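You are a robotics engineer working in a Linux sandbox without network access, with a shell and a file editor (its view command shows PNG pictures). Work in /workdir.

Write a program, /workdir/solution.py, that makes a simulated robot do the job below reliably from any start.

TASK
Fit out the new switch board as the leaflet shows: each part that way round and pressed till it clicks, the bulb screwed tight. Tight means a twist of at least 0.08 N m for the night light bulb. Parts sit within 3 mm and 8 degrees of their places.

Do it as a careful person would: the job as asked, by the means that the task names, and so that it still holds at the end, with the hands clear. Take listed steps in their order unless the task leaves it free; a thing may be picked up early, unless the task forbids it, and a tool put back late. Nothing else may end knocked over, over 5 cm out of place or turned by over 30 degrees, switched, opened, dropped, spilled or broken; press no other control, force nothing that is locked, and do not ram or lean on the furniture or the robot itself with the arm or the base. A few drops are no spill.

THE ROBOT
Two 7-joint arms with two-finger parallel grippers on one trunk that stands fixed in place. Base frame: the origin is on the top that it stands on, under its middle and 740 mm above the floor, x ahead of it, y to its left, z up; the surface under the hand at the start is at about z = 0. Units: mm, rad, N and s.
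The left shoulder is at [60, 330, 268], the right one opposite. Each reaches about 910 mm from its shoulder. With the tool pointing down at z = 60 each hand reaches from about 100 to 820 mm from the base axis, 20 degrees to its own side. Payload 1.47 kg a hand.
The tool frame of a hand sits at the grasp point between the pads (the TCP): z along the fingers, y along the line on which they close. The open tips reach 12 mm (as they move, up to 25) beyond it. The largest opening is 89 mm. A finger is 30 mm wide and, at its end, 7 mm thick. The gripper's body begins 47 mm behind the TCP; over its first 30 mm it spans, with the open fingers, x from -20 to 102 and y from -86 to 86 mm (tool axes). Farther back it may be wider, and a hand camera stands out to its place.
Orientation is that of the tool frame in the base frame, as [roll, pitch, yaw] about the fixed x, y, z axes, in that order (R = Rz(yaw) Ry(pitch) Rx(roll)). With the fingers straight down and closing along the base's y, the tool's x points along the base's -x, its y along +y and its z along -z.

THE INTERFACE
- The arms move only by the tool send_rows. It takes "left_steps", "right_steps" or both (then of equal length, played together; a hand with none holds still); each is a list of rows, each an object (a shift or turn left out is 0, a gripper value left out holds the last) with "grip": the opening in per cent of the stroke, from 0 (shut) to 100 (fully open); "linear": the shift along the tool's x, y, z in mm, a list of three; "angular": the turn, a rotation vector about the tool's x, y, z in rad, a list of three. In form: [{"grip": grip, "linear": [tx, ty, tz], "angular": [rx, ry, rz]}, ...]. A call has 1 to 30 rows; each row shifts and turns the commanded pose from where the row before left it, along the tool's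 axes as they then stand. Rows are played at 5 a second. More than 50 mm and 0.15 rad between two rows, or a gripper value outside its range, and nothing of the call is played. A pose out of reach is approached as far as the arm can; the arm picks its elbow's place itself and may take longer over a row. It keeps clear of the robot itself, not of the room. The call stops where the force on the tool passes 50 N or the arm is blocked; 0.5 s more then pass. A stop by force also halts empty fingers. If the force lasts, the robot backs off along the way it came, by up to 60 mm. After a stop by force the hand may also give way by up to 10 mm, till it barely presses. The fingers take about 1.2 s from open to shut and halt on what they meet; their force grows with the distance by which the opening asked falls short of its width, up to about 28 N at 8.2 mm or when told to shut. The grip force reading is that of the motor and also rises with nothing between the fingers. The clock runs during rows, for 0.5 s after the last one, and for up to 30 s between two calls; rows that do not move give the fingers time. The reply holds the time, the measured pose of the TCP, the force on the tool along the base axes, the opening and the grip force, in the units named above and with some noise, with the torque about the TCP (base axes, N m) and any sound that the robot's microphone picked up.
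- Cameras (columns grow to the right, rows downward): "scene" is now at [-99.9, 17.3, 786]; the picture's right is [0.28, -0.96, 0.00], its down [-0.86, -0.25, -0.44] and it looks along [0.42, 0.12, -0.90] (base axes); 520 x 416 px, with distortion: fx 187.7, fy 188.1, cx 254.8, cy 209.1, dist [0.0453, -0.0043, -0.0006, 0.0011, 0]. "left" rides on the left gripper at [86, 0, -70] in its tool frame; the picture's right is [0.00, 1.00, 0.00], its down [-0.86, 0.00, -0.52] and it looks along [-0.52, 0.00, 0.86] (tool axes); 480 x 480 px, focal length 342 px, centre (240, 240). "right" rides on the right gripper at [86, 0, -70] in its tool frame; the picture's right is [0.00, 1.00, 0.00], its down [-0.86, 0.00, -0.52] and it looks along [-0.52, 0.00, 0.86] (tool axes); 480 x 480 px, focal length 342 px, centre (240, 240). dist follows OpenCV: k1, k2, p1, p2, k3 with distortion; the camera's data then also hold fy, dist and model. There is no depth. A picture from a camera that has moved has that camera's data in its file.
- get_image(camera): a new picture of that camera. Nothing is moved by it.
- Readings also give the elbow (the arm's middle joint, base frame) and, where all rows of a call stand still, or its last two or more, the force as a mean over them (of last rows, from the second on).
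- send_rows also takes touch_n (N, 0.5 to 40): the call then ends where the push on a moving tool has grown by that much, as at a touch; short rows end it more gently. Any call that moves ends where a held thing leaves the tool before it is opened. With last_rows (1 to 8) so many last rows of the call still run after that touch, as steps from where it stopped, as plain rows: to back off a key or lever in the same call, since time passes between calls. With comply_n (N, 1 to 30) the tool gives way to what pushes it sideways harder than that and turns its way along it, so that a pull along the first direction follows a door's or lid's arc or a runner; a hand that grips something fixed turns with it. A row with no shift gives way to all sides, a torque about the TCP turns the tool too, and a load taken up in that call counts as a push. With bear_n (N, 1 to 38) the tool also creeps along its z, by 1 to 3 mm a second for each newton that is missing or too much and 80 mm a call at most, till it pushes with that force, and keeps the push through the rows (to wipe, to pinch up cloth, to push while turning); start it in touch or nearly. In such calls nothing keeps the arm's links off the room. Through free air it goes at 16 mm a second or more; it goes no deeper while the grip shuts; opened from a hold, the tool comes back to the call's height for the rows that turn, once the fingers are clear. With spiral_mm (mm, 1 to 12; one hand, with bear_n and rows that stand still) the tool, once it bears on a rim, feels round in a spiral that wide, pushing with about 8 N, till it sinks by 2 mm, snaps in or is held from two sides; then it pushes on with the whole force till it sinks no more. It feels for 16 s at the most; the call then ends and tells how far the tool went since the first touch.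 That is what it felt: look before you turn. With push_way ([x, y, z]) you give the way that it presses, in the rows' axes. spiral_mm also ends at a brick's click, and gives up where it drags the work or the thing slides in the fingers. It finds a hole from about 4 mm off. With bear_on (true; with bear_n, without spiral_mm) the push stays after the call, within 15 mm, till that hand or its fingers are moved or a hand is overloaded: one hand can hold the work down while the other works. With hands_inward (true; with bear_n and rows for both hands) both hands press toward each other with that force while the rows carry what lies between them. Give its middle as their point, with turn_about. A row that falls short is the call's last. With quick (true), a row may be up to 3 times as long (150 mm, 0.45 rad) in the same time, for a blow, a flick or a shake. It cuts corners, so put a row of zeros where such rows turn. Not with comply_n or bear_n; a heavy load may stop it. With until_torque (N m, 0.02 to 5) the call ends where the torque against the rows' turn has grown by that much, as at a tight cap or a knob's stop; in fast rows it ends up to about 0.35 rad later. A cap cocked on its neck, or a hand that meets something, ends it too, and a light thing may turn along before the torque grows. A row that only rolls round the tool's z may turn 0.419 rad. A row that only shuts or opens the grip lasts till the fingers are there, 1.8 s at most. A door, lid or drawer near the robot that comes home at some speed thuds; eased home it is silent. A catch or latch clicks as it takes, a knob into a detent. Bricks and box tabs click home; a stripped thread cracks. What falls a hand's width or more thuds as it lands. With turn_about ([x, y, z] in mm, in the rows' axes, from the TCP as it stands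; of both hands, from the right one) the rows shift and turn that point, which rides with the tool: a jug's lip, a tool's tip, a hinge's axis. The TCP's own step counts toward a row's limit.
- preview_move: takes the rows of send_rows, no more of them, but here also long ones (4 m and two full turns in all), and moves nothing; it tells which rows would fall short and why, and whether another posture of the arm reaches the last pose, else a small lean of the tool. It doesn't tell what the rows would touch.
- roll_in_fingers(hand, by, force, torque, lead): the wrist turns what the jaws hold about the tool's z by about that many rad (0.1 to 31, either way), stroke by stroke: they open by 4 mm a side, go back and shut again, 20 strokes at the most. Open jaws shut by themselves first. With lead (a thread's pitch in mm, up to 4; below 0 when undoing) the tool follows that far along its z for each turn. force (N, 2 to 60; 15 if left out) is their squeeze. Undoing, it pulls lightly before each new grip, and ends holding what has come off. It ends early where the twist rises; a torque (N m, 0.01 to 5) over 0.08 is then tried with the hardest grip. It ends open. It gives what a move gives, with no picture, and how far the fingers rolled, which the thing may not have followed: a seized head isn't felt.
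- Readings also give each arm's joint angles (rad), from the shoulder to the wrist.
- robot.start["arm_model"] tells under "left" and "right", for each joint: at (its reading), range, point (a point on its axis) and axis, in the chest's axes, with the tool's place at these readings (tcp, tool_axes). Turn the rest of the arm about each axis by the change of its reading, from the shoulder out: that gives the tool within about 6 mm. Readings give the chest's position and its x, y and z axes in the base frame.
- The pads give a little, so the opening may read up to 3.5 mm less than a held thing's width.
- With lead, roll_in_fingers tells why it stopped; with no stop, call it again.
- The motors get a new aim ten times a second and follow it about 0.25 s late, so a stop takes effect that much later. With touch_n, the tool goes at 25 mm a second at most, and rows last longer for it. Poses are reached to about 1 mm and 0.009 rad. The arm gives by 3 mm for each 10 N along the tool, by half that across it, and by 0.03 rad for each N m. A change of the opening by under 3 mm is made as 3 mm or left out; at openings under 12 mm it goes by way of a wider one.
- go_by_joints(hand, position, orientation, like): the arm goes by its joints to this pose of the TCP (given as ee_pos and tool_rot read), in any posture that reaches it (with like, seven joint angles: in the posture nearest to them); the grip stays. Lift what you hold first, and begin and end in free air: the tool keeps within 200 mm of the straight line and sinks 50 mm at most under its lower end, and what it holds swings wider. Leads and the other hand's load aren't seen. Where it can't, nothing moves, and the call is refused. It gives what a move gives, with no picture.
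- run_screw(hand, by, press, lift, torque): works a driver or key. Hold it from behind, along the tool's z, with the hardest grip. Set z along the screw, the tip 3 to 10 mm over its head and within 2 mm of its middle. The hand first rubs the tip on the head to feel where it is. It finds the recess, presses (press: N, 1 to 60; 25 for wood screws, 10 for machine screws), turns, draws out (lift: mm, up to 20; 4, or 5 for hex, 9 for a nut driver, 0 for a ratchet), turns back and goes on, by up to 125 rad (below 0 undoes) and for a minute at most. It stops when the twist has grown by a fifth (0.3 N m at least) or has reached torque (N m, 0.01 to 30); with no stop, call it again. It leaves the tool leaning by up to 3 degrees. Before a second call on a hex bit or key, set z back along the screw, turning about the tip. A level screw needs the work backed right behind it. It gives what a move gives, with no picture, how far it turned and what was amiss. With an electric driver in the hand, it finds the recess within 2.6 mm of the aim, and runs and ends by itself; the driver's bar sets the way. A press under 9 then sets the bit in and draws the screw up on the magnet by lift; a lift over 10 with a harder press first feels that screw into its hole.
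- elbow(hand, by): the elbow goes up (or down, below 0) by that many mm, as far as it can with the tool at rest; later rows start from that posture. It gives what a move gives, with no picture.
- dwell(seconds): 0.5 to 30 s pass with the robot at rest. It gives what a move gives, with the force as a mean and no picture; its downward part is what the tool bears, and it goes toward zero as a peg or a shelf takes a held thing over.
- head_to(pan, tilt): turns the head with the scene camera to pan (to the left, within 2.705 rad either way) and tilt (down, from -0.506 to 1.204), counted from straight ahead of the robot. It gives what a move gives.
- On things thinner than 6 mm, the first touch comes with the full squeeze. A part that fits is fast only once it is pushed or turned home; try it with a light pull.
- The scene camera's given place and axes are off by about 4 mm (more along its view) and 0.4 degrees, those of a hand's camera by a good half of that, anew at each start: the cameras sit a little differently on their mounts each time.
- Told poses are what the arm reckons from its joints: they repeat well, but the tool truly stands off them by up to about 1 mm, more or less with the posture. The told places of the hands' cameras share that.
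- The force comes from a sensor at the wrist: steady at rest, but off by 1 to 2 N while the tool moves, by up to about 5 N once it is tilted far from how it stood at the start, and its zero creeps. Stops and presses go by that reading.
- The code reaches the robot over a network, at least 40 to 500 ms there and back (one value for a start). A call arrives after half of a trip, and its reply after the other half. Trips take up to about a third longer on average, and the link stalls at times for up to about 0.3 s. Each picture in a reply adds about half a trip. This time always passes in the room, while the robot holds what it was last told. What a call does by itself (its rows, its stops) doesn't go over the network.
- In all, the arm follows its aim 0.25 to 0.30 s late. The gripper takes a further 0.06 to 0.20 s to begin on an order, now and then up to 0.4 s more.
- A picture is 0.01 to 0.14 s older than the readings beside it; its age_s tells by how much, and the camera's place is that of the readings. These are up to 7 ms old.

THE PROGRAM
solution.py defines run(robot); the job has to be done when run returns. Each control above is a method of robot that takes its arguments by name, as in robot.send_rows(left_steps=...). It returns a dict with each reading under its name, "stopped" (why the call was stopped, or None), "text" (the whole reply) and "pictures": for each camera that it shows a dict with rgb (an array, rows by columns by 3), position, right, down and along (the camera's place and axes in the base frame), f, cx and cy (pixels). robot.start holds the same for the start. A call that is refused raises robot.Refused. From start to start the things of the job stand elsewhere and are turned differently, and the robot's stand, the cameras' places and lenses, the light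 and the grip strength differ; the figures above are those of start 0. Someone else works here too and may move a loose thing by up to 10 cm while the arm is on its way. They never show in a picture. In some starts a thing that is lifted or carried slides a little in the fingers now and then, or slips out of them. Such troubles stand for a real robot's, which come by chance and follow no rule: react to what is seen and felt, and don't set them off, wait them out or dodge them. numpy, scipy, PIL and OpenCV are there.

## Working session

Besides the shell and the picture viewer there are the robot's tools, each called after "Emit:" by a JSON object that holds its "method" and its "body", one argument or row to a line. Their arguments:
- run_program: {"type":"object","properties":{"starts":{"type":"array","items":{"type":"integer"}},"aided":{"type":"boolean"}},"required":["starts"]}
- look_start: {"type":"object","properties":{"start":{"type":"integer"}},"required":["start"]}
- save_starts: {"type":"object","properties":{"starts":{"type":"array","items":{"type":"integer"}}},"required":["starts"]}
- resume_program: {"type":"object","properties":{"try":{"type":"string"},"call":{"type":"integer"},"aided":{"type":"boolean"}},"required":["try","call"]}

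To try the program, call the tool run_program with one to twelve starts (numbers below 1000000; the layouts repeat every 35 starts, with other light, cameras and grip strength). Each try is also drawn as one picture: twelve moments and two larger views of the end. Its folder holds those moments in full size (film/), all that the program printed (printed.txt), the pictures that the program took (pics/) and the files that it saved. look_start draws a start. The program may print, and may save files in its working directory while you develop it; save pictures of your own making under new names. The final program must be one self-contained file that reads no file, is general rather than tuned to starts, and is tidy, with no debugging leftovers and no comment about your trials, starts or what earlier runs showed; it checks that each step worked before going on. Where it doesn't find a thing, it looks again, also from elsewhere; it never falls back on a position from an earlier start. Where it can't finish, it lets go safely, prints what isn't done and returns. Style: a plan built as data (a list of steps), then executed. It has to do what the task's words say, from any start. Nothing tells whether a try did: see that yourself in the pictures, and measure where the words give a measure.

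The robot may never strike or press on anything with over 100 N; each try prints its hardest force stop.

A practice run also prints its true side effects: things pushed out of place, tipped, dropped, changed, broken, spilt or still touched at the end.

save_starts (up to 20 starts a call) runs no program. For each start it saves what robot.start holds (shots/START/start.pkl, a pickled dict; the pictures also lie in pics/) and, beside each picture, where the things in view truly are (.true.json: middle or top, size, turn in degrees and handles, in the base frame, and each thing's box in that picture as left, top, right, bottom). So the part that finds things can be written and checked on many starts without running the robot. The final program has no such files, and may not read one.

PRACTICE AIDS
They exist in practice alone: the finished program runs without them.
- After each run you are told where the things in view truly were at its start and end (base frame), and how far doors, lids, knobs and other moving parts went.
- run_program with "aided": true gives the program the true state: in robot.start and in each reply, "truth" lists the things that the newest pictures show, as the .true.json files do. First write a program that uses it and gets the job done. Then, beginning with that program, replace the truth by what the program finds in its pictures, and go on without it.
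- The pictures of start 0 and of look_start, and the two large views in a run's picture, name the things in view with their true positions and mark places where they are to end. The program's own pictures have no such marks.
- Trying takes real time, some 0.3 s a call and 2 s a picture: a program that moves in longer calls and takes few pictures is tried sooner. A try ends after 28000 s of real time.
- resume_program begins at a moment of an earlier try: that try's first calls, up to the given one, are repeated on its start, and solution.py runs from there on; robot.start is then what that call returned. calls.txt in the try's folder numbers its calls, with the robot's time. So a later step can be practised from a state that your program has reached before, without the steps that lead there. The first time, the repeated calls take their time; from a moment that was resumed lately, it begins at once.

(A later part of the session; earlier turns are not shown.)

```bash
cd /workdir; cat src/e_*.py src/f_*.py
```

```text
# ---------------------------------------------------------------------------- the room

def pole(radius, a, b):
    return np.vstack([ring(radius, z, x, y, 12) for x, y, z in (a, b)])


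def fixture(name, solids, pose=UPRIGHT):
    return Thing(Kind(name, Shape([("any", points) for points in solids], pitch=300.0)), pose)


MAST = fixture("mast", [pole(53, (0, 0, 0), (0, 0, 82)), slab(224, 74, 78, 112, -20),
                        pole(22, (0, 0, 100), (-155, 0, 710))])
HEAD = fixture("head", [pole(22, (-155, 0, 710), (-155, 0, 880)), pole(80, (-120, 0, 740), (-120, 0, 900))])
FEET = [fixture("arm's foot", [pole(66, (60, y, 0), (60, y, 25)), slab(60, 70, 0, 70, -8, y)])
        for y in (330, -330)]
BENCH_LOW, BENCH_HIGH = np.array([(-650, -360), (650, 440)])    # the bench's top, in the board's frame
WALL = fixture("wall", [slab(4000, 200, 0, 1500, 0, BENCH_HIGH[1] + 100)])
FAR = 60.0          # clearances beyond this are all alike


def ball_gaps(balls, others):
    """For each ball, the gap to the nearest of the others."""
    a, b = balls[..., :3], others[..., :3]
    square = np.sum(a * a, -1)[..., None] + np.sum(b * b, -1)[..., None, :] - 2 * a @ b.swapaxes(-1, -2)
    return (np.sqrt(np.maximum(square, 0)) - others[..., None, :, 3]).min(-1) - balls[..., 3]


def carry_balls(poses, balls):
    centres = balls[:, :3] @ poses[..., :3, :3].swapaxes(-1, -2) + poses[..., None, :3, 3]
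    return np.concatenate([centres, np.broadcast_to(balls[:, 3:], centres[..., :1].shape)], -1)


class Room:
    """What is known of the bench and of the things on it."""

    def __init__(self):
        self.fixtures = [MAST, HEAD, *FEET]
        self.board = None
        self.things = []
        self.unknown = 300.0        # things not yet seen may be so high

    def set_board(self, pose):
        """Put the board at a pose, with the parts that are set in it and the wall behind it."""
        if self.board is None:
            self.board = Thing(BOARD, pose)
            self.things.append(self.board)
        self.board.pose = pose
        self.fixtures = [MAST, HEAD, *FEET, Thing(WALL.kind, pose)]
        for thing in self.things:
            if thing.seat is not None:
                thing.pose = pose @ thing.seat

    def forget(self, thing):
        self.things = self.others(thing)

    def others(self, *things):
        return [thing for thing in self.things if thing not in things]

    def loose(self, kinds=PARTS):
        return [thing for thing in self.things if thing.kind in kinds and thing.seat is None]

    def spots(self):
        """Places spread over the bench."""
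        grid = np.mgrid[BENCH_LOW[0]:BENCH_HIGH[0]:40, BENCH_LOW[1]:BENCH_HIGH[1]:40, 15:16]
        return carry(self.board.pose, grid.reshape(3, -1).T)

    def space(self, points, but=()):
        """How far the points are from the nearest thing."""
        return np.min([thing.kind.shape.distance(carry(inverse(thing.pose), points))
                       for thing in self.fixtures + self.others(*but)], 0)

    def inset(self, points):
        """How far the points lie within the bench's rim."""
        if self.board is None:
            return 520 - np.linalg.norm(points[..., :2] - (330, 0), axis=-1)
        local = carry(inverse(self.board.pose), points)[..., :2]
        return np.minimum(local - BENCH_LOW, BENCH_HIGH - local).min(-1)

    def gaps(self, balls, but=()):
        """For each ball, the gap to the bench or to the nearest thing on it."""
        flat = balls.reshape(-1, 4)
        gaps = np.minimum(flat[:, 2] - flat[:, 3], FAR)
        for thing in self.fixtures + self.others(*but):
            shape, local = thing.kind.shape, carry(inverse(thing.pose), flat[:, :3])
            near = np.flatnonzero((abs(local - shape.middle) - shape.half).max(1) - flat[:, 3] < gaps)
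            if len(near):
                gaps[near] = np.minimum(gaps[near], shape.distance(local[near]) - flat[near, 3])
        return gaps.reshape(balls.shape[:-1])

    def judge_colours(self, view, last_bench_colour=None):
        """Sort the view's colours against that of the bare bench, which is returned."""
        view.free &= ~view.cover([MAST, *FEET], 2)
        bare = view.free & (self.inset(view.ground_map(0)) > 0) & ~view.cover(self.things + view.screens, 3)
        if bare.sum() < 5000 and last_bench_colour is not None:
            colour = last_bench_colour
        else:
            colour = np.median(view.log[bare if bare.sum() > 1000 else view.free], 0)
        view.sort_colours(bare, colour)
        return colour


# ---------------------------------------------------------------------------- moving a hand

ROW_SHIFT, ROW_TURN, MOST_ROWS = 30.0, 0.12, 30
JOINT_SWEEP = np.array([22, 22, 14, 16, 9, 10, 4])      # checks for room along a rad of each joint


def rows_between(start, goal, step=ROW_SHIFT):
    """Rows that take the tool straight from one pose to another."""
    way = inverse(start) @ goal
    spin = rotation_vector(way)
    count = math.ceil(max(np.linalg.norm(way[:3, 3]) / step, np.linalg.norm(spin) / ROW_TURN))
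    count = min(max(count, 1), MOST_ROWS - 3)
    return [{"linear": (way[:3, 3] @ turn(spin * k / count)[:3, :3] / count).tolist(),
             "angular": (spin / count).tolist()} for k in range(count)]


class Link:
    """The robot's controls and its latest readings."""

    def __init__(self, robot):
        self.robot = robot
        self.reading = robot.start
        self.clicks = 0

    def call(self, control, **arguments):
        try:
            reply = getattr(self.robot, control)(**arguments)
        except self.robot.Refused as refusal:
            raise Trouble(f"{control} was refused: {refusal}") from None
        if "left_ee_pos" in reply:
            self.reading = reply
        self.clicks += any(sound in str(reply.get("heard")) for sound in ("snap", "click"))
        return reply

    def picture(self, camera):
        return self.call("get_image", camera=camera)["pictures"][camera]


class Hand:
    def __init__(self, link, room, side):
        self.link, self.room, self.side = link, room, side
        start = link.robot.start
        chest = axes(np.array(start["chest axes"][1]), start["chest axes"][2], start["chest position"])
        self.arm = Arm(start["arm_model"][side], chest)
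        self.other = None
        self.parking = self.posture     # where it waits while the other hand works
        self.mounts = []            # measurements of how the camera sits off its told place
        self.bench_colour = None    # as this camera shows it
        self.load = None            # the thing in the fingers
        self.hold = None            # its pose in the tool's frame
        self.aim = self.pose        # the pose that the tool was last told to take

    def read(self, name):
        return np.array(self.link.reading[f"{self.side}_{name}"], float)

    @property
    def pose(self):
        T = shift(*self.read("ee_pos"))
        T[:3, :3] = Rotation.from_euler("xyz", self.read("tool_rot")).as_matrix()
        return T

    @property
    def posture(self):
        return self.read("joint angles")

    @property
    def opening(self):
        return float(np.clip(self.read("width"), 0, STROKE))

    def balls(self, posture=None):
        posture = self.posture if posture is None else posture
        return np.vstack([self.arm.balls(posture), carry_balls(self.arm.tool(posture), hand_balls(self.opening))])

    def clearance(self, postures, opening, other_posture):
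        """For each posture, the least gap between the arm, with its load, and anything else."""
        own = hand_balls(opening)
        if self.load:
            corners = carry(self.hold, self.load.kind.shape.edge[::6])
            own = np.vstack([own, np.column_stack([corners, np.zeros(len(corners))])])
        hand, arm = carry_balls(self.arm.tool(postures), own), self.arm.balls(postures)
        moving = np.concatenate([hand, arm[:, self.arm.link > 1]], 1)
        stout = hand[:, own[:, 3] > 4]
        return np.minimum.reduce([
            self.room.gaps(moving, [self.load]).min(1),
            (hand[..., 2] - hand[..., 3]).min(1) - self.room.unknown,
            ball_gaps(moving[:, moving[0, :, 3] > 4], self.other.balls(other_posture)[None]).min(1) - 15,
            ball_gaps(stout, arm[:, self.arm.link < 4]).min(1) - 10,
            ball_gaps(hand[:, own[:, 2] > -120], arm[:, (self.arm.link == 4) | (self.arm.link == 5)]).min(1)])

    def act(self, control, **arguments):
        reply = self.link.call(control, **arguments)
        if self.load:
            self.load.pose = self.pose @ self.hold
        return reply

    def send(self, rows, **options):
        return self.act("send_rows", **{f"{self.side}_steps": rows}, **options)

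    def glide(self, goal, step=ROW_SHIFT, **options):
        """Move the tool straight toward a pose; tells whether it got there."""
        reply = self.send(rows_between(self.aim, goal, step), **options)
        distance, angle = gap(self.pose, goal)
        arrived = not reply["stopped"] and distance < 3 and angle < 0.03
        self.aim = goal if arrived else self.pose
        return arrived

    def bear(self, force, rows=6, **options):
        """Push straight down with this force for so many rows."""
        self.send([{}] * rows, bear_n=force, push_way=(-Z @ self.pose[:3, :3]).tolist(), **options)
        self.aim = self.pose

    def rise(self, height, **options):
        return self.glide(shift(z=height) @ self.aim, **options)

    def set_opening(self, opening):
        if abs(opening - self.opening) > 1:
            self.send([{"grip": float(np.clip(100 * opening / STROKE, 0, 100))}])

    def passable(self, start, goal, margin, ceiling):
        """Whether the joints may turn evenly from one posture to the other."""
        postures = np.linspace(start, goal, 3 + int(abs(goal - start) @ JOINT_SWEEP))
        places = self.arm.tool(postures)[:, :3, 3]
        line = np.linspace(places[0], places[-1], len(places))
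        if self.load and self.room.inset(places).min() < min(40, self.room.inset(self.pose[:3, 3]) - 20):
            return False
        return (np.linalg.norm(places - line, axis=1).max() < 170
                and line[:, 2].min() - 40 < places[:, 2].min() and places[:, 2].max() < ceiling
                and self.clearance(postures, self.opening, self.other.posture).min() > margin)

    def shortened(self, stops, margin, ceiling=math.inf):
        """As few of the stops as lead from the first to the last; None if they do not."""
        way, at = [], 0
        while at < len(stops) - 1:
            at = next((k for k in range(len(stops) - 1, at, -1)
                       if self.passable(stops[at], stops[k], margin, ceiling)), None)
            if at is None:
                return None
            way.append(stops[at])
        return way

    def plain_route(self, goal, margin):
        """Postures that lead to the goal, up and over, with the tool as low as may be; or None."""
        line = np.linspace(self.posture, goal, 7)
        natural = self.arm.tool(line)
        straight = np.linspace(natural[0, :3, 3], natural[-1, :3, 3], len(line))
        outward = unit((natural[:, :3, 3] - self.arm.shoulder) * (1, 1, 0))
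        tracks = (straight, natural[:, :3, 3], *(self.arm.shoulder + radius * outward for radius in (400, 260)))
        for rise, places in itertools.product((0, 35, 80, 150, 250), tracks):
            wanted = natural.copy()
            wanted[:, :2, 3], wanted[:, 2, 3] = places[:, :2], straight[:, 2] + rise
            raised = shift(z=rise) @ natural[[0, -1]]
            stops = self.arm.solve(np.array([raised[0], *wanted, raised[1]]), line[[0, *range(7), -1]], 10)[0]
            way = self.shortened([line[0], *stops, goal], margin, wanted[:, 2, 3].max() + 60)
            if way:
                return way
        return None

    def winding_route(self, goal, margin):
        """Postures that lead to the goal, found by growing a random tree of ways from either end; or None."""
        def extend(tree, aim):
            way = min(tree, key=lambda way: abs(way[-1] - aim) @ JOINT_SWEEP)
            stop = way[-1] + (aim - way[-1]) * min(1, 12 / (abs(aim - way[-1]) @ JOINT_SWEEP + 1e-9))
            if not self.passable(way[-1], stop, margin, math.inf):
                return None
            tree.append(way + [stop])
            return tree[-1]

        chance, trees = np.random.default_rng(), ([[self.posture]], [[goal]])
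        for side in (0, 1) * 400:
            between = self.posture + chance.random() * (goal - self.posture)
            aim = np.clip(chance.normal(between, 0.6), self.arm.low + 0.1, self.arm.high - 0.1)
            other = way = extend(trees[side], aim)
            while other:
                other = extend(trees[1 - side], way[-1])
                if other and np.allclose(other[-1], way[-1]):
                    return self.shortened((way + other[-2::-1])[::1 - 2 * side], margin)
        return None

    def route(self, goal):
        at_ends = max(self.clearance(np.array([self.posture, goal]), self.opening, self.other.posture).min(), 2)
        ample, scant = min(20, at_ends - 2), min(9, at_ends - 4)
        way = self.plain_route(goal, ample) or self.plain_route(goal, scant) or self.winding_route(goal, scant)
        if not way:
            raise Trouble(f"there is no clear way for the {self.side} arm")
        return way

    def hop(self, goal, splits=3):
        """Turn the joints evenly to a posture, in halves if the robot will not do it in one."""
        pose = self.arm.tool(goal)
        try:
            reply = self.act("go_by_joints", hand=self.side, position=pose[:3, 3].tolist(), like=goal.tolist(),
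                             orientation=Rotation.from_matrix(pose[:3, :3]).as_euler("xyz").tolist())
        except Trouble:
            if not splits:
                raise
            self.hop((self.posture + goal) / 2, splits - 1)
            return self.hop(goal, splits - 1)
        self.aim = self.pose if reply["stopped"] else pose
        if reply["stopped"]:
            raise Trouble(f"the {self.side} arm was stopped: {reply['stopped']}")

    def travel(self, goal):
        if abs(goal - self.posture).max() > 0.02:
            for posture in self.route(goal):
                self.hop(posture)

    def choose_parking(self):
        """Find the folded posture that is farthest from where the other arm will work."""
        postures = np.array([(bearing, lean, 0, bend, 0, np.pi - lean - bend, 0)
                             for bearing in np.arange(-2.4, 2.5, 0.3) for lean, bend in ((-0.7, 2.2), (-0.35, 1.9))])
        work = np.linspace(self.other.arm.shoulder, self.room.board.middle, 6)[:, :2]
        balls = np.array([self.balls(posture)[np.count_nonzero(self.arm.link < 3):, :2] for posture in postures])
        distance = np.linalg.norm(balls[:, :, None] - work, axis=-1).min((1, 2))
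        cost = crowding(self.clearance(postures, STROKE, self.other.posture), 40) - distance / 50
        self.parking = postures[(cost + 0.3 * abs(postures[:, 0] - self.posture[0])).argmin()]

    def reach(self, poses, opening=STROKE, coming_from=None):
        """The cost and the best posture for the first pose, from which the tool can glide to the others."""
        if any(np.linalg.norm(pose[:3, 3] - self.arm.shoulder) > REACH for pose in poses):
            return math.inf, None
        first, cost = self.arm.postures(poses[0])
        if not len(first):
            return math.inf, None
        first, cost = first[:10], cost[:10]
        cost = cost + 0.12 * abs(first - (self.posture if coming_from is None else coming_from)).sum(1)
        cost += crowding(self.clearance(first, opening, self.other.parking) - 8, 25)
        for pose in poses[1:]:
            postures, reached = self.arm.solve(pose, first)
            links = self.arm.balls(postures)[:, self.arm.link > 1]
            cost += np.where(reached, self.arm.strain(postures), math.inf) / (len(poses) - 1)
            cost += crowding(self.room.gaps(links).min(1) - 8, 40)
        return cost.min(), first[cost.argmin()]

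    def awkwardness(self, places):
        """How badly the places suit this arm for being far from it or close to it."""
        distance = np.linalg.norm((np.asarray(places) - self.arm.shoulder)[..., :2], axis=-1)
        return (np.maximum(distance - 550, 0) / 130) ** 2 + (np.maximum(260 - distance, 0) / 80) ** 2

    def look(self):
        """A new picture from this hand's camera."""
        return self.view_of(self.link.picture(self.side))

    def measure_mount(self, picture):
        """See from the open fingers how the camera truly sits on the hand."""
        view, outline = View(picture, CAMERA), finger_outline(self.opening)
        shifts = np.vstack([disc(9, 1) + Z * z for z in range(-9, 10)])
        seen = refine([view], outline, scan([view], outline, [UPRIGHT], shifts, 1)[0][1], [3] * 3 + [0.004] * 3)
        mount = inverse(seen @ CAMERA) @ CAMERA
        self.mounts.append([*mount[:3, 3], *rotation_vector(mount)])

    def view_of(self, picture):
        if len(self.mounts) < 7 and self.opening > STROKE - 1:
            self.measure_mount(picture)
        view = View(picture, told_camera(picture) @ nudge(np.median(self.mounts or [np.zeros(6)], 0)))
        view.screens = [Thing(fingers(self.opening), self.pose)]
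        view.block_out(np.vstack([self.arm.balls(self.posture)[self.arm.link < 5], self.other.balls()]))
        self.bench_colour = self.room.judge_colours(view, self.bench_colour)
        return view


def crowding(clearance, ample):
    """The cost of a clearance: none when it is ample, without bounds when there is none."""
    return np.where(clearance > 0, 4 * np.maximum(1 - clearance / ample, 0) ** 2, math.inf)
```

```bash
cd /workdir; cat src/g_*.py src/h_*.py
```

```text
# ---------------------------------------------------------------------------- grips

STEEPEST_LEAN = math.radians(66)
HOVER = 62.0                    # how high the hand stops over its aim
PLAYS = (7.0, 4.0, 2.2)         # how far each open finger may stand off a part


@dataclass
class Grips:
    """The ways to grip a kind of part: the tool's poses in the part's frame."""
    poses: np.ndarray
    widths: np.ndarray
    costs: np.ndarray


@functools.lru_cache(None)
def grips_of(kind):
    width, length, low, high = kind.body
    size, found = np.array([width, length, high - low]), []
    ways = [(heading(bearing), Z) for bearing in np.radians(np.arange(0, 360, 30 if kind.is_round else 90))]
    for across, up in ways + [(Z, X), (-Z, X)]:
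        beside, centre = np.cross(up, across), Z * (low + high) / 2
        span, breadth, height = abs(np.array([across, beside, up])) @ size
        if kind.is_round:
            span, breadth, height = width, 6.0, 6.0 if across[2] else height
        if across[2]:
            span, centre = 2 * kind.shape.half[2], kind.shape.middle
        if span > STROKE - 10:
            continue
        face = centre + along(-beside * breadth / 2, beside * breadth / 2, 2)[0][:, None]
        face = (face + along(-up * height / 2, up * height / 2, 1.5)[0]).reshape(-1, 3)
        long = breadth > STROKE
        leans = (-15, 0, 15) if long else np.arange(-180, 180, 15 if kind.is_round or across[2] else 7.5)
        asides = (0, -20, 20, -45, 45, -75, 75) if long else (0, -4, 4, -8, 8)
        for lean, aside, depth in itertools.product(np.radians(leans), asides, (-9, -7, -5, -2, 1, 4, 8)):
            tips = axes(across, -up * math.cos(lean) - beside * math.sin(lean), centre) @ shift(aside, 0, depth)
            local = carry(inverse(tips), face)
            covered = (abs(local[:, 0]) < PAD_WIDTH / 2 - 1) & (local[:, 2] < -1)
            share = covered.mean() * max(1, breadth * height / 700)
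            if share > (0.55 + 0.4 * abs(across[2]) if kind.is_round else 0.14):
                off_centre = abs((face[covered].mean(0) - centre) @ beside)
                cost = 3 * (1 - min(share, 0.8)) + 0.05 * off_centre + 0.02 * abs(aside) + 3 * abs(across[2])
                found.append((tips @ shift(z=-tip_reach(span)), span, cost))
    poses, widths, costs = map(np.array, zip(*found))
    return Grips(poses, widths.round(), costs - costs.min())


def grip_costs(room, thing, pose, among=True):
    """For each grip of a thing at a pose: what it costs for want of room, and how far the fingers may open."""
    grips = grips_of(thing.kind)
    tools = pose @ grips.poses
    lean = np.arccos(np.clip(-tools[:, 2, 2], -1, 1))
    costs, openings = np.full(len(tools), math.inf), grips.widths.copy()
    for width, play in itertools.product(np.unique(grips.widths), PLAYS):
        which = np.flatnonzero(among & (lean < STEEPEST_LEAN) & (grips.widths == width) & (costs > 3 / play))
        wide = hand_balls(width + 2 * play)
        tips = wide[wide[:, 2] > wide[:, 2].max() - 1]
        balls = np.vstack([wide, tips + (0, 0, tip_reach(width) - tip_reach(width + 2 * play), 0)])
        doubt = 1.2 + 0.035 * np.minimum(np.linalg.norm(balls[:, [0, 2]] - (0, 20), axis=1), 150)
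        gaps = room.gaps(carry_balls(tools[which], balls), [thing])
        cost = crowding((gaps / doubt).min(1) - 1, 2.5) + 3 / play
        better = cost < costs[which]
        costs[which[better]], openings[which[better]] = cost[better], width + 2 * play
    return costs + lean + 0.5 * lean ** 2, openings


@dataclass
class End:
    """One end of a move: the thing's pose, the fingers' opening, and the posture that hovers over it."""
    pose: np.ndarray
    opening: float
    hover: np.ndarray


@dataclass
class Move:
    cost: float
    hand: Hand
    grip: np.ndarray
    width: float
    source: End
    target: End


def plan_move(room, hands, thing, goals):
    """The best way to carry a thing to one of the goals in one grip, if there is any; the first hand is preferred."""
    grips, options, best = grips_of(thing.kind), [], None
    at_source, openings = grip_costs(room, thing, thing.pose)
    at_source += grips.costs
    among = at_source < min(np.sort(at_source)[min(4000 // len(goals), len(at_source) - 1)], 100)
    for goal in goals:
        at_goal, goal_openings = grip_costs(room, thing, goal, among)
        costs = at_source + at_goal
        while np.isfinite(costs.min()):
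            k = costs.argmin()
            options.append((costs[k], k, goal, goal_openings[k]))
            costs[np.sum(grips.poses[:, :3, :3] * grips.poses[k, :3, :3], (1, 2)) > 2.94] = math.inf
    for cost, k, goal, goal_opening in sorted(options, key=lambda option: option[0])[:40]:
        here, there = thing.pose @ grips.poses[k], goal @ grips.poses[k]
        for hand, reluctance in zip(hands, (0.0, 1.5)):
            if best and cost + reluctance + 1.0 > best.cost:
                continue
            first_cost, first = hand.reach([shift(z=HOVER) @ here, here])
            if np.isfinite(first_cost):
                second_cost, second = hand.reach([shift(z=HOVER) @ there, there], goal_opening, first)
                total = cost + reluctance + first_cost + second_cost
                if total < (best.cost if best else math.inf):
                    best = Move(total, hand, grips.poses[k], grips.widths[k],
                                End(thing.pose, openings[k], first), End(goal, goal_opening, second))
    return best


# ---------------------------------------------------------------------------- recognising things

@dataclass
class Guess:
    score: float
    thing: Thing


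def weigh(views, kind, pose, others):
    """The guess that a thing of this kind is at this pose, with the evidence of the views."""
    thing = Thing(kind, pose)
    ratings = [rate(view, kind.shape, pose, others) for view in views]
    zooms = np.array([view.zoom(thing.middle) * rating.shown for view, rating in zip(views, ratings)])
    thing.zoom, thing.match = zooms.max(), zooms @ [rating.match for rating in ratings] / (zooms.sum() + 1e-6)
    return Guess(sum(rating.score for rating in ratings), thing)


def best_first(guesses):
    return sorted(guesses, key=lambda guess: -guess.score)


def find_board(views, room):
    """The best guess at the board, which is sought round the largest beige patches."""
    places = []
    for view in views:
        ground = view.ground_map(BOARD_TOP)
        labels, count = ndimage.label(grown(grown(view.colour("beige") > 0.3, 2), -2) & (room.inset(ground) > 0))
        for label in 1 + np.argsort(-np.bincount(labels.ravel(), minlength=count + 1)[1:])[:3]:
            place = ground[labels == label].mean(0)
            if (labels == label).sum() > 2000 * view.zoom(place) ** 2:
                places += [place] * all(math.dist(place, other) > 50 for other in places)
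    poses = [lying(BOARD, UPRIGHT, place, yaw) for place in places for yaw in np.radians(np.arange(0, 360, 10))]
    guesses = []
    for _, pose in scan(views, BOARD.shape, poses, disc(90, 12), 12)[:4]:
        for way_round in (UPRIGHT, turn(Z * np.pi)):
            near = [pose @ way_round @ turn(Z * yaw) for yaw in (-0.06, 0, 0.06)]
            fitted = refine(views, BOARD.shape, scan(views, BOARD.shape, near, disc(12, 3), 3)[0][1], FLAT)
            guesses.append(weigh(views, BOARD, fitted, ()))
    return best_first(guesses)[0].thing if guesses else None


def find_leaflet(views, room):
    """The best guess at the leaflet, which stands behind the board."""
    poses = [room.board.pose @ shift(0, 260) @ turn(Z * yaw) for yaw in np.radians(np.arange(-32, 33, 4))]
    shifts = np.array([room.board.pose[:3, :2] @ (x, y) for x in range(-420, 421, 12) for y in range(-108, 109, 12)])
    guesses = []
    for _, pose in scan(views, LEAFLET.shape, poses, shifts, 12, room.things)[:4]:
        near = [pose @ turn(Z * yaw) for yaw in (-0.035, 0, 0.035)]
        pose = scan(views, LEAFLET.shape, near, disc(18, 3), 3, room.things)[0][1]
        guesses.append(weigh(views, LEAFLET, refine(views, LEAFLET.shape, pose, FLAT, room.things), room.things))
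    return best_first(guesses)[0].thing


def strange_pixels(view, room):
    """The pixels that show something not yet known on the bench, the board or the block."""
    board, blocks = [room.board], room.loose([BLOCK])
    tinted = (abs(view.redness) > 0.13) | (abs(view.yellowness) > 0.16)
    on_bench = tinted | (view.contrast > 1.7 * view.faint) | (view.shade > 0.3) | (view.shade < -0.8)
    on_bench &= (room.inset(view.ground_map(0)) > 0) & ~view.cover(board + blocks, 3)
    beige = (view.yellowness > 0.11) & (view.redness < view.yellowness)
    fittings = view.cover(board, 3, ["white", "black"]) | (view.cover(board, 3, ["spot"]) & (view.shade < 0) & ~tinted)
    on_board = view.cover(board, -1) & ~beige & ~fittings
    on_block = view.cover(blocks, -2) & (view.colour("brown") < -0.5)
    strange = (on_bench | on_board | on_block) & view.free
    known = view.cover(room.others(*board, *blocks) + view.screens, 4) | view.cover(room.loose([LEAFLET]), 9)
    return ndimage.binary_fill_holes(grown(grown(strange & ~known, 2), -2)) & ~known


def floors_at(view, pixel, room):
    """The heights at which a thing that shows at this pixel may rest."""
    heights = {BOARD: (POCKET_FLOOR, BOARD_TOP, 35), BLOCK: (12, 24)}
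    return [0.0] + [height for thing in room.things if thing.kind in heights for height in heights[thing.kind]
                    if thing.hides(view.ground(pixel[None], height + 15) * (1, 1, 0), thing.middle + 1e5 * Z)[0]]


def recognise(views, pixel, room, odd=False):
    """Guesses, the best first, at what shows at a pixel of the last view; odd allows for any way of lying."""
    view, others, rough = views[-1], room.things, []
    near = view.index(pixel + disc(10, 2)[:, :2] * view.zoom(view.ground(pixel, 15)))
    for kind in (*PARTS, BLOCK):
        shape = kind.shape
        if view.colours[[shape.colour[0], SIDE_OF[shape.colour[0]]]][:, near].max(0).mean() < -0.6:
            continue
        step = max(3.0, shape.radius / 13)
        yaws = np.arange(0, 2 * np.pi / kind.repeats, min(np.pi / 12, 1.4 * step / shape.radius)) if kind.repeats else [0]
        for rest, floor in itertools.product(kind.rests + kind.odd_rests * odd, floors_at(view, pixel, room)):
            place = view.ground(pixel, carry(lying(kind, rest, (0, 0), 0, floor), shape.middle)[2])
            turns = yaws if abs(rest[2, 2]) > 0.99 else np.radians(np.arange(0, 360, 12))
            poses = [lying(kind, rest, place, yaw, floor) for yaw in turns]
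            rough += [(score, kind, pose) for score, pose in
                      distinct(scan(views, shape, poses, disc(0.75 * shape.radius, step), step, others))[:4]]
    guesses = []
    for _, kind, pose in sorted(rough, key=lambda entry: -entry[0])[:16 if odd else 9]:
        pose = refine(views, kind.shape, pose, FLAT, others)
        guesses.append(weigh(views, kind, pose, others))
        if odd and len(views) > 1:
            guesses.append(weigh(views, kind, refine(views, kind.shape, pose, TUMBLED, others), others))
            guesses[-1].score -= 0.12 * abs(guesses[-1].score)
    return best_first(guess for guess in guesses if room.space(guess.thing.middle[None])[0] > 3)


def distinct(ranked):
    """Those of the ranked (score, pose) that are turned well away from every better one."""
    kept = []
    for score, pose in ranked:
        if all(gap(pose, other)[1] > 0.5 for _, other in kept):
            kept.append((score, pose))
    return kept


def alike(a, b):
    """Whether two things are of a kind and turned much the same way."""
    if a.kind is not b.kind or not a.kind.repeats:
        return a.kind is b.kind and a.pose[:3, 2] @ b.pose[:3, 2] > 0.9
    return any(gap(a.pose, pose)[1] < 0.4 for pose in twins(b.kind, b.pose))


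def twins(kind, pose):
    """The poses at which a thing looks as it does at the given one."""
    count = kind.repeats or 12
    return [pose @ turn(Z * 2 * np.pi * k / count) for k in range(count)]


def refit(view, thing, room, reach, spread=FLAT):
    """The thing as this view shows it, sought within so many mm of where it was."""
    shape, others = thing.kind.shape, room.others(thing)
    step = max(reach / 6, 1.0)
    pose = scan([view], shape, [thing.pose], disc(reach, step), step, others)[0][1]
    pose = refine([view], shape, pose, spread, others)
    return pose, rate(view, shape, pose, others)


def notice(view, room):
    """Bring what is known of the things up to date with a view."""
    pose, rating = refit(view, room.board, room, 2, (2, 2, 0, 0, 0, 0.005))
    if rating.shown > 0.25 and rating.edges > 0.5:
        room.set_board(pose)
    for thing in room.loose((*PARTS, BLOCK)):
        if view.shows(carry(thing.pose, thing.kind.shape.corners)).any():
            rating = refit(view, thing, room, 2)[1]
            if view.zoom(thing.middle) * rating.shown > thing.zoom or (rating.shown > 0.3 and rating.match < 0.2):
                room.forget(thing)
    zoom = view.focal[0] / np.linalg.norm(view.ground_map(15) - view.eye, axis=-1)
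    untried, strange = zoom > 0.5, strange_pixels(view, room)
    for _ in range(20):
        depth = cv2.distanceTransform(strange.astype(np.uint8), cv2.DIST_L2, 3) * untried / zoom
        row, column = np.unravel_index(depth.argmax(), depth.shape)
        if depth[row, column] < 7:
            break
        untried &= np.hypot(*(np.indices(depth.shape).T - (row, column)).T) > 18 * zoom[row, column]
        for odd in (False, True):
            thing = next((guess.thing for guess in recognise([view], np.array([column, row]), room, odd)), None)
            if thing is None or thing.zoom < 0.25 * view.zoom(thing.middle):
                break
            if thing.match > 0.5:
                room.things.append(thing)
                strange = strange_pixels(view, room)
                break
```

```bash
cd /workdir; cat src/i_*.py src/j_*.py src/k_*.py
```

```text
# ---------------------------------------------------------------------------- looking round

CLOSE_LOOK, BOARD_LOOK, WIDE_LOOK = 185.0, 330.0, 440.0     # distances of the camera
SLANTS = {0.43: 0.0, 0.15: 0.5, 0.75: 1.0}                  # angles of the line of sight, and what they cost


def viewpoint(target, distance, azimuth, slant):
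    """The pose of the tool from which its camera has the target a little above the picture's middle."""
    sight = heading(azimuth) * math.sin(slant) - Z * math.cos(slant)
    return axes(heading(azimuth), sight, target - distance * sight) @ turn(-0.11 * X) @ inverse(CAMERA)


class Scout:
    """Moves the cameras about and keeps the picture of the room up to date."""

    def __init__(self, robot):
        self.link, self.room = Link(robot), Room()
        left, right = (Hand(self.link, self.room, side) for side in ("left", "right"))
        left.other, right.other = right, left
        self.hand = left            # the hand at work
        self.close_views = []       # the latest close looks at a part
        self.lost_at = None         # where a part was last known to be
        self.bad_places = []        # where an attempt has failed

    @property
    def hands(self):
        return self.hand, self.hand.other

    def use(self, hand):
        """Make room for a hand by parking the other."""
        hand.other.travel(hand.other.parking)
        self.hand = hand
        return hand

    def best_viewpoint(self, hand, target, distance, shunned):
        """The cost of a look at the target and the posture for it, away from the shunned places of the eye."""
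        options, best = [], (math.inf, None)
        for azimuth, (slant, cost) in itertools.product(np.radians(np.arange(0, 360, 45)), SLANTS.items()):
            tool = viewpoint(target, distance, azimuth, slant)
            eye = carry(tool, CAMERA[:3, 3])
            sight = np.linspace(target, eye, 12)[2:-2]
            cost += sum(8 * max(1 - math.dist(unit(eye - target), unit(other - target)) / 0.7, 0) for other in shunned)
            cost += 8 * (self.room.space(sight, self.room.loose()).min() < 8)
            options.append((cost, tool, np.column_stack([sight, np.full(len(sight), 25)])))
        for cost, tool, sight in sorted(options, key=lambda option: option[0]):
            if cost + 0.5 < best[0]:
                effort, posture = hand.reach([tool])
                if np.isfinite(effort):
                    arms = np.vstack([hand.arm.balls(posture)[hand.arm.link < 5], hand.other.balls(hand.other.parking)])
                    cost += effort + 8 * (ball_gaps(sight, arms).min() < 0)
                    best = min(best, (cost, posture), key=lambda option: option[0])
        return best

    def look_at(self, target, distance, shunned=(), hands=None):
        """Take a picture of a place with the hand that is best suited."""
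        best = (math.inf, None, None)
        for farther, hand in itertools.product((1.0, 1.4), hands or self.hands):
            cost = 5 * (farther - 1) + 3 * (hand is not self.hand) + hand.awkwardness(self.room.board.middle)
            if cost + 0.5 < best[0]:
                effort, posture = self.best_viewpoint(hand, target, distance * farther, shunned)
                best = min(best, (cost + effort, hand, posture), key=lambda option: option[0])
        if best[1] is None:
            raise Trouble("no camera can be brought over the place")
        hand = self.use(best[1])
        hand.travel(best[2])
        hand.set_opening(STROKE)
        return hand.look()

    def scene_view(self, picture):
        view = View(picture, told_camera(picture))
        view.block_out(np.vstack([hand.balls() for hand in self.hands]))
        self.room.judge_colours(view)
        return view

    def get_bearings(self):
        """Find the board and the leaflet, keeping the hands above anything that may stand on the bench."""
        room = self.room
        views = [self.scene_view(self.link.picture("scene"))] + [hand.look() for hand in self.hands]
        for hand in self.hands:
            height = max(room.unknown + 70 - hand.pose[2, 3], 30)
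            hand.glide(shift(z=height) @ about(hand.pose[:3, 3], -Z * np.sign(hand.arm.shoulder[1]) * 0.6) @ hand.aim)
        views += [hand.look() for hand in self.hands]
        board = find_board(views, room)
        if board is None or board.match < 0.25:
            raise Trouble("the board is not in sight")
        room.set_board(board.pose)
        for hand in self.hands:
            hand.choose_parking()
        self.use(min(self.hands, key=lambda hand: hand.awkwardness(board.middle)
                     + math.dist(hand.arm.shoulder, board.middle) / 500))
        view = self.look_at(carry(board.pose, (0, 40, 20)), WIDE_LOOK + 30)
        board = find_board([view], room)
        if board is None or board.match < 0.5:
            raise Trouble("the board is not where it seemed to be")
        room.set_board(board.pose)
        views = [view, *views[3:], self.scene_view(self.link.picture("scene"))]
        leaflet = find_leaflet(views, room)
        if leaflet.match < 0.15:
            raise Trouble("the leaflet is not in sight")
        leaflet.pose = refine(views[:-1], LEAFLET.shape, leaflet.pose, FLAT, room.things)
        room.things.append(leaflet)
        room.unknown = 80.0
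        notice(view, room)

    def sweep(self, around, enough):
        """Look over the bench, from a place outward, until enough has been found."""
        room = self.room
        spots = room.spots()
        spots = spots[room.space(spots, room.others(*room.loose([LEAFLET]))) > 10]
        wanted = np.exp(-np.sum((spots - around) ** 2, 1) / 380 ** 2)
        nearness = np.exp(-np.sum((spots[:, None] - spots) ** 2, -1) / 130 ** 2)
        eyes = []
        for _ in range(10):
            if enough():
                return
            k = (nearness @ wanted * wanted ** 0.2).argmax()
            wanted *= 1 - 0.8 * nearness[k]
            try:
                view = self.look_at(spots[k], WIDE_LOOK, [eye for eye in eyes if math.dist(eye, spots[k]) < 520])
            except Trouble:
                continue
            notice(view, room)
            eyes.append(view.eye)
            seen = [view.shows(spots + offset, room.loose([LEAFLET])) for offset in (25 * X, -25 * X, 25 * Y, -25 * Y)]
            wanted[np.all(seen, 0) & (np.linalg.norm(spots - view.eye, axis=1) < 620)] *= 0.03

    def survey(self, kinds):
        """Find where the parts lie."""
        def all_found():
            found = [thing.kind for thing in self.room.things if thing.zoom > 0.4]
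            return all(found.count(kind) >= kinds.count(kind) for kind in kinds) and BLOCK in found

        self.sweep(self.room.board.middle, all_found)
        self.room.unknown = 0.0

    def inspect(self, thing, hands=None):
        """Look closely at what seems to be this thing, from more sides while it is in doubt; gives what it is."""
        room, views = self.room, []
        self.close_views = views
        for _ in range(4):
            place, radius = thing.middle, thing.kind.shape.radius
            view = self.look_at(place, max(CLOSE_LOOK, 2.3 * radius), [view.eye for view in views], hands)
            hands = [self.hand]
            if refit(view, thing, room, 6)[1].match < 0.25:
                views.clear()
            views.append(view)
            room.forget(thing)
            notice(view, room)
            thing = min(room.loose(), key=lambda other: math.dist(other.middle, place), default=None)
            if thing is None or math.dist(thing.middle, place) > max(radius, 25):
                self.lost_at = place
                return None
            room.forget(thing)
            guesses = recognise(views, view.pixels(thing.middle), room, odd=len(views) > 1)
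            thing = guesses[0].thing if guesses else thing
            room.things.append(thing)
            rival = next((guess.score for guess in guesses if not alike(guess.thing, thing)), 0)
            flat = carry(thing.pose, thing.kind.shape.corners)[:, 2].min() < 2 and not self.troubled(place)
            if guesses and thing.match > 0.66 and guesses[0].score > 1.08 * rival and (flat or len(views) > 1):
                break
        return thing

    def troubled(self, place):
        """How many attempts have failed near a place."""
        return sum(math.dist(place[:2], other[:2]) < 60 for other in self.bad_places)

    def find(self, kind):
        """A loose part of this kind, seen from close by."""
        room = self.room
        for _ in range(6):
            if not room.loose([kind]):
                self.sweep(room.board.middle if self.lost_at is None else self.lost_at, lambda: room.loose([kind]))
                self.lost_at = None
            if room.loose([kind]):
                thing = max(room.loose([kind]), key=lambda thing: thing.match - self.troubled(thing.middle))
            else:
                thing = min(room.loose(), key=lambda thing: thing.zoom * thing.match, default=None)
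            thing = thing and self.inspect(thing)
            if thing and thing.kind is kind:
                return thing
        raise Trouble(f"the {kind.name} is nowhere to be seen")


# ---------------------------------------------------------------------------- fitting the parts

TOUCH = 6.0                     # a push that ends a move through free air
HARDEST_PRESS = 38.0
BULB_TORQUE, BULB_LEAD = 0.125, 3.0
SNUG = (1, 0.5, 1, 0.005, 0.01, 0.005)      # how far a part may be off in the fingers, along the tool's axes
SLID = (3, 0.5, 3, 0.005, 0.1, 0.005)       # the same once it has slid


class Fitter(Scout):
    """Carries the parts to their seats and makes them fast."""

    def __init__(self, robot):
        super().__init__(robot)
        self.move = None        # the move under way

    # ------------------------------------------------------------ picking up and putting down

    def confirm(self, thing):
        """From the hand that hovers over a thing, see that it still lies there, and just where."""
        view = self.hand.look()
        pose, rating = refit(view, thing, self.room, 6, (3, 3, 1, 0, 0, 0.1))
        if rating.shown < 0.3:
            return
        if rating.edges < 0.45 or math.dist(Thing(thing.kind, pose).middle, thing.middle) > 5:
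            self.lost_at = thing.middle
            self.room.forget(thing)
            raise Trouble(f"the {thing.kind.name} is not where it was")
        thing.pose = refine([*self.close_views, view], thing.kind.shape, thing.pose, (3, 3, 1, 0, 0, 0.1),
                            self.room.others(thing))

    def pick(self, thing, move):
        hand, self.move = self.use(move.hand), move
        hand.travel(move.source.hover)
        hand.set_opening(STROKE)
        self.confirm(thing)
        hand.set_opening(move.source.opening)
        grip = thing.pose @ move.grip
        if not (hand.glide(shift(z=HOVER - 10) @ grip) and hand.glide(grip, touch_n=TOUCH)):
            raise Trouble(f"the fingers met something on their way to the {thing.kind.name}")
        hand.set_opening(0)
        if not move.width - (10 if abs(move.grip[2, 1]) > 0.9 else 3.5) < hand.opening < move.width + 2.5:
            hand.set_opening(move.source.opening)
            raise Trouble(f"the fingers did not close squarely on the {thing.kind.name}")
        meant, seen = inverse(move.grip), inverse(hand.pose) @ thing.pose
        middle = carry(meant, thing.kind.shape.middle)
        offset = (carry(seen, thing.kind.shape.middle) - middle) * (1, 0, 1)
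        hand.load = thing
        hand.hold = shift(*offset) @ about(middle, rotation_vector(seen @ move.grip) * Y) @ meant
        if not (hand.rise(15, touch_n=15) and hand.rise(HOVER - 15)):
            raise Trouble(f"the {thing.kind.name} does not come up")
        self.check_load()

    def check_load(self):
        hand = self.hand
        if hand.opening < min(self.move.width - 10, 0.6 * self.move.width):
            thing, hand.load = hand.load, None
            self.lost_at = thing.middle * (1, 1, 0)
            self.room.forget(thing)
            raise Trouble(f"the {thing.kind.name} has slipped out of the fingers")

    def let_go(self, end):
        hand = self.hand
        hand.set_opening(end.opening)
        hand.load = None
        hand.rise(HOVER)

    def put_down(self, end):
        """Set the load down at one end of the move."""
        hand = self.hand
        hand.travel(end.hover)
        self.check_load()
        hand.glide(end.pose @ self.move.grip, touch_n=4)
        self.bad_places.append(hand.load.middle)
        self.let_go(end)

    def set_aside(self, thing):
        """Lay a thing on a free spot, the right way up if it will stand so; tells whether that could be done."""
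        room, kind = self.room, thing.kind
        spots = room.spots()
        space = np.minimum(room.space(spots), room.inset(spots) - 30) - kind.shape.radius
        cost = crowding(space - 15, 80) + np.linalg.norm(spots - thing.middle, axis=1) / 600
        cost += np.min([hand.awkwardness(spots) + hand.awkwardness(room.board.middle) for hand in self.hands], 0)
        for _ in range(3):
            spot = spots[cost.argmin()]
            cost[np.linalg.norm(spots - spot, axis=1) < 150] = math.inf
            for rest in ([] if kind in (FUSE, BULB) else [UPRIGHT]) + [kind.rests[0], ON_SIDE, ON_END]:
                goals = [lying(kind, rest, spot, yaw) for yaw in np.radians(np.arange(0, 360, 60))]
                move = plan_move(room, self.hands, thing, goals)
                if move:
                    self.pick(thing, move)
                    self.put_down(move.target)
                    return True
        return False

    def fetch(self, kind, seat):
        """Pick up a part with a grip that will do for its seat, first moving it or its neighbours if need be."""
        room = self.room
        for _ in range(5):
            seated = Thing(kind, room.board.pose @ seat)
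            thing = self.find(kind)
            in_the_way = [other for other in room.loose() if other is not thing and separation(other, seated) < 8]
            move = None if in_the_way else plan_move(room, self.hands, thing, twins(kind, seated.pose))
            if move:
                self.pick(thing, move)
                return thing
            if in_the_way or not self.set_aside(thing):
                others = in_the_way or [other for other in room.loose() if other is not thing]
                nearest = min(others, key=lambda other: separation(other, thing), default=None)
                nearest = nearest and self.inspect(nearest)
                if nearest and not self.set_aside(nearest):
                    break
        raise Trouble(f"there is no room to grip the {kind.name}")

    # ------------------------------------------------------------ setting in

    def see_hold(self, view):
        """Measure how the load sits in the fingers."""
        hand, thing = self.hand, self.hand.load
        shape, tool = thing.kind.shape, hand.pose
        snug = weigh([view], thing.kind, refine([view], shape, thing.pose, SNUG, frame=tool), ())
        poses = [about(thing.middle, tool[:3, 1] * angle) @ thing.pose for angle in np.radians(np.arange(-40, 41, 5))]
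        found = scan([view], shape, poses, disc(16, 2, tool[:3, 0], tool[:3, 2]), 2)[:4]
        slid = best_first(weigh([view], thing.kind, refine([view], shape, pose, SLID, frame=tool), ())
                          for _, pose in found)[0]
        best = slid if slid.score > snug.score + 0.2 * abs(slid.score) else snug
        hand.hold = inverse(tool) @ best.thing.pose
        thing.pose = best.thing.pose

    def see_seat(self, view, seat):
        """Measure where the board is, most exactly at this seat."""
        pose, rating = refit(view, self.room.board, self.room, 3, (2, 2, 1.5, 0.003, 0.003, 0.006))
        if rating.edges > 0.4:
            self.room.set_board(levelled(pose, seat[:3, 3] + 15 * Z))

    def height_over(self, seat):
        return (inverse(self.room.board.pose @ seat) @ self.hand.load.pose)[2, 3]

    def line_up(self, seat, height, within):
        """Bring the load to a height over its seat."""
        hand = self.hand
        goal = shift(z=height) @ self.room.board.pose @ seat
        for lift in (0, 0.6, 0, 0.6):
            if not hand.glide(shift(z=lift) @ goal @ inverse(hand.hold), touch_n=TOUCH):
                self.check_load()
                raise Trouble(f"the {hand.load.kind.name} met something over its seat")
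            if math.dist(hand.load.pose[:2, 3], goal[:2, 3]) < within:
                break

    def set_in(self, kind, seat):
        """Fetch a part, push it into its seat as far as the grip allows, and let go."""
        thing = self.fetch(kind, seat)
        hand, room, move = self.hand, self.room, self.move
        seat = min(twins(kind, seat), key=lambda twin: gap(room.board.pose @ twin, move.target.pose)[1])
        hand.travel(move.target.hover)
        for height in (kind.entry + 8, kind.entry + 2.5):
            self.check_load()
            view = hand.look()
            self.see_hold(view)
            self.see_seat(view, seat)
            self.line_up(seat, height, 0.25 * (height - kind.entry))
        clicks = self.link.clicks
        for _ in range(2):
            hand.bear(min(8, kind.push), comply_n=3)
        if kind.press and self.height_over(seat) > kind.entry - 1:
            hand.bear(12, spiral_mm=4)
        if self.height_over(seat) > kind.entry - 1:
            raise Trouble(f"the {kind.name} does not go into its seat")
        for force in (16, 24, 30):
            if force <= kind.push and self.link.clicks == clicks:
                hand.bear(force, comply_n=3)
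        self.check_load()
        self.let_go(move.target)
        thing.seat, thing.pose = seat, room.board.pose @ seat
        return thing

    def reach_down(self, point, lines, opening):
        """Hover, fingers down and closing along one of the lines, over a point; gives the tool's pose there."""
        options = []
        for hand, line, lean in itertools.product(self.hands, lines, (0.0,)):
            tool = axes(line, -Z, point)
            cost, posture = hand.reach([shift(z=HOVER) @ tool, tool], opening)
            if np.isfinite(cost):
                cost += crowding(self.room.gaps(carry_balls(tool, hand_balls(opening)[-20:])).min() - 5, 30)
                options.append((cost + 3 * (hand is not self.hand) + 0.2 * abs(posture[6]), hand, tool, posture))
        if not options:
            raise Trouble("no hand can reach the part from above")
        _, hand, tool, posture = min(options, key=lambda option: option[0])
        self.use(hand).travel(posture)
        return tool

    def hover_over(self, thing, point, lines, opening):
        """Hover over a point of a part that stands in its seat; gives the tool's pose at the point."""
        lines = [thing.pose[:3, :3] @ line for line in lines]
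        tool = self.reach_down(carry(thing.pose, point), lines, STROKE)
        self.hand.set_opening(STROKE)
        self.see_seat(self.hand.look(), thing.seat)
        self.hand.set_opening(opening)
        tool[:3, 3] = carry(thing.pose, point)
        return tool

    def press(self, thing):
        """Press on a part with the finger tips till it clicks; gives how far it still stands out of its seat."""
        point, line, opening = thing.kind.press
        tool = self.hover_over(thing, point + Z * tip_reach(opening), (line, -line), opening)
        hand, clicks = self.hand, self.link.clicks
        hand.glide(shift(z=thing.kind.entry + 8) @ tool)
        hand.glide(tool, touch_n=TOUCH)
        for force in (15, 24, 32, HARDEST_PRESS, HARDEST_PRESS):
            if self.link.clicks == clicks:
                hand.bear(force, comply_n=3)
        height = hand.pose[2, 3] - tool[2, 3]
        hand.rise(HOVER)
        return height

    def fit(self, kind, place):
        """Set a part in its seat and press it till it clicks."""
        clicks = self.link.clicks
        thing = self.set_in(kind, shift(*place))
        if self.link.clicks == clicks and abs(self.press(thing)) > (2.0 if self.link.clicks == clicks else 3.5):
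            thing.seat = None
            raise Trouble(f"the {kind.name} did not click home")

    def screw_in(self, kind, place, depth):
        """Stand the bulb in its holder and turn it, down by the depth of its thread, till it is tight."""
        thing = self.set_in(kind, shift(*place) @ shift(z=depth))
        lines = [heading(angle) for angle in np.radians(np.arange(0, 360, 45))]
        tool = self.hover_over(thing, 50 * Z, lines, 38)
        hand = self.hand
        if hand.glide(tool, touch_n=TOUCH):
            for _ in range(3):
                reply = hand.act("roll_in_fingers", hand=hand.side, by=12.0, torque=BULB_TORQUE, lead=BULB_LEAD)
                hand.aim = hand.pose
                if "torque asked for" in reply["text"]:
                    thing.seat = shift(*place)
                    hand.set_opening(38)
                    hand.rise(HOVER)
                    return
        thing.seat = None
        raise Trouble(f"the {kind.name} does not come tight")

    # ------------------------------------------------------------ ending

    def check(self):
        """See from above that every part sits in its seat."""
        room = self.room
        view = self.look_at(room.board.middle, BOARD_LOOK)
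        self.see_seat(view, UPRIGHT)

    def back_off(self):
        """After a trouble: lift the hand clear and put back what it holds."""
        hand = self.hand
        self.bad_places.append(hand.pose[:3, 3])
        if hand.pose[2, 3] < 110:
            hand.rise(HOVER)
        if hand.load:
            self.check_load()
            self.put_down(self.move.source)


def separation(a, b):
    """How near a's edges come to b, or to the way down to it."""
    points = carry(inverse(b.pose) @ a.pose, a.kind.shape.edge)
    return min(b.kind.shape.distance(points - b.pose[2, :3] * height).min() for height in (0, 25, 50))


# ---------------------------------------------------------------------------- the plan

ATTEMPTS = 7


@dataclass
class Step:
    what: str
    action: object
    arguments: tuple = ()


# The leaflet's steps in its order; the places are those of the parts' own origins, in the board's frame.
FITTING = [
    Step("fit the circuit breaker", Fitter.fit, (BREAKER, (-88, BACK_ROW, POCKET_FLOOR))),
    Step("fit the left fuse carrier", Fitter.fit, (FUSE, (-33, BACK_ROW, 36))),
    Step("fit the right fuse carrier", Fitter.fit, (FUSE, (14, BACK_ROW, 36))),
    Step("fit the left switch module", Fitter.fit, (SWITCH, (-85, FRONT_ROW, POCKET_FLOOR))),
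    Step("fit the right switch module", Fitter.fit, (SWITCH, (-43, FRONT_ROW, POCKET_FLOOR))),
    Step("fit the socket module", Fitter.fit, (SOCKET, (12, FRONT_ROW, POCKET_FLOOR))),
    Step("fit the fan speed module", Fitter.fit, (FAN, (78, FRONT_ROW, POCKET_FLOOR))),
    Step("fit the face frame", Fitter.fit, (FRAME, (0, FRONT_ROW, 22))),
    Step("fit the fan speed knob", Fitter.fit, (KNOB, (78, FRONT_ROW, 41))),
    Step("screw in the night light bulb", Fitter.screw_in, (BULB, (78, BACK_ROW, 26), 9.0)),
]
PLAN = [
    Step("find the board and the leaflet", Fitter.get_bearings),
    Step("find the parts", Fitter.survey, ([step.arguments[0] for step in FITTING],)),
    *FITTING,
    Step("check the board", Fitter.check),
]


def carry_out(fitter, step):
    """Attempt a step until it works; tells whether it did."""
    for _ in range(ATTEMPTS):
        try:
            step.action(fitter, *step.arguments)
            return True
        except Trouble as trouble:
            print(f"{step.what}: {trouble}")
        try:
            fitter.back_off()
        except Trouble as trouble:
            print(f"backing off: {trouble}")
    return False


def run(robot):
    fitter = Fitter(robot)
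    for number, step in enumerate(PLAN):
        if not carry_out(fitter, step):
            print("Not done:", "; ".join(step.what for step in PLAN[number:]))
            return
    print("The switch board is fitted out.")
```

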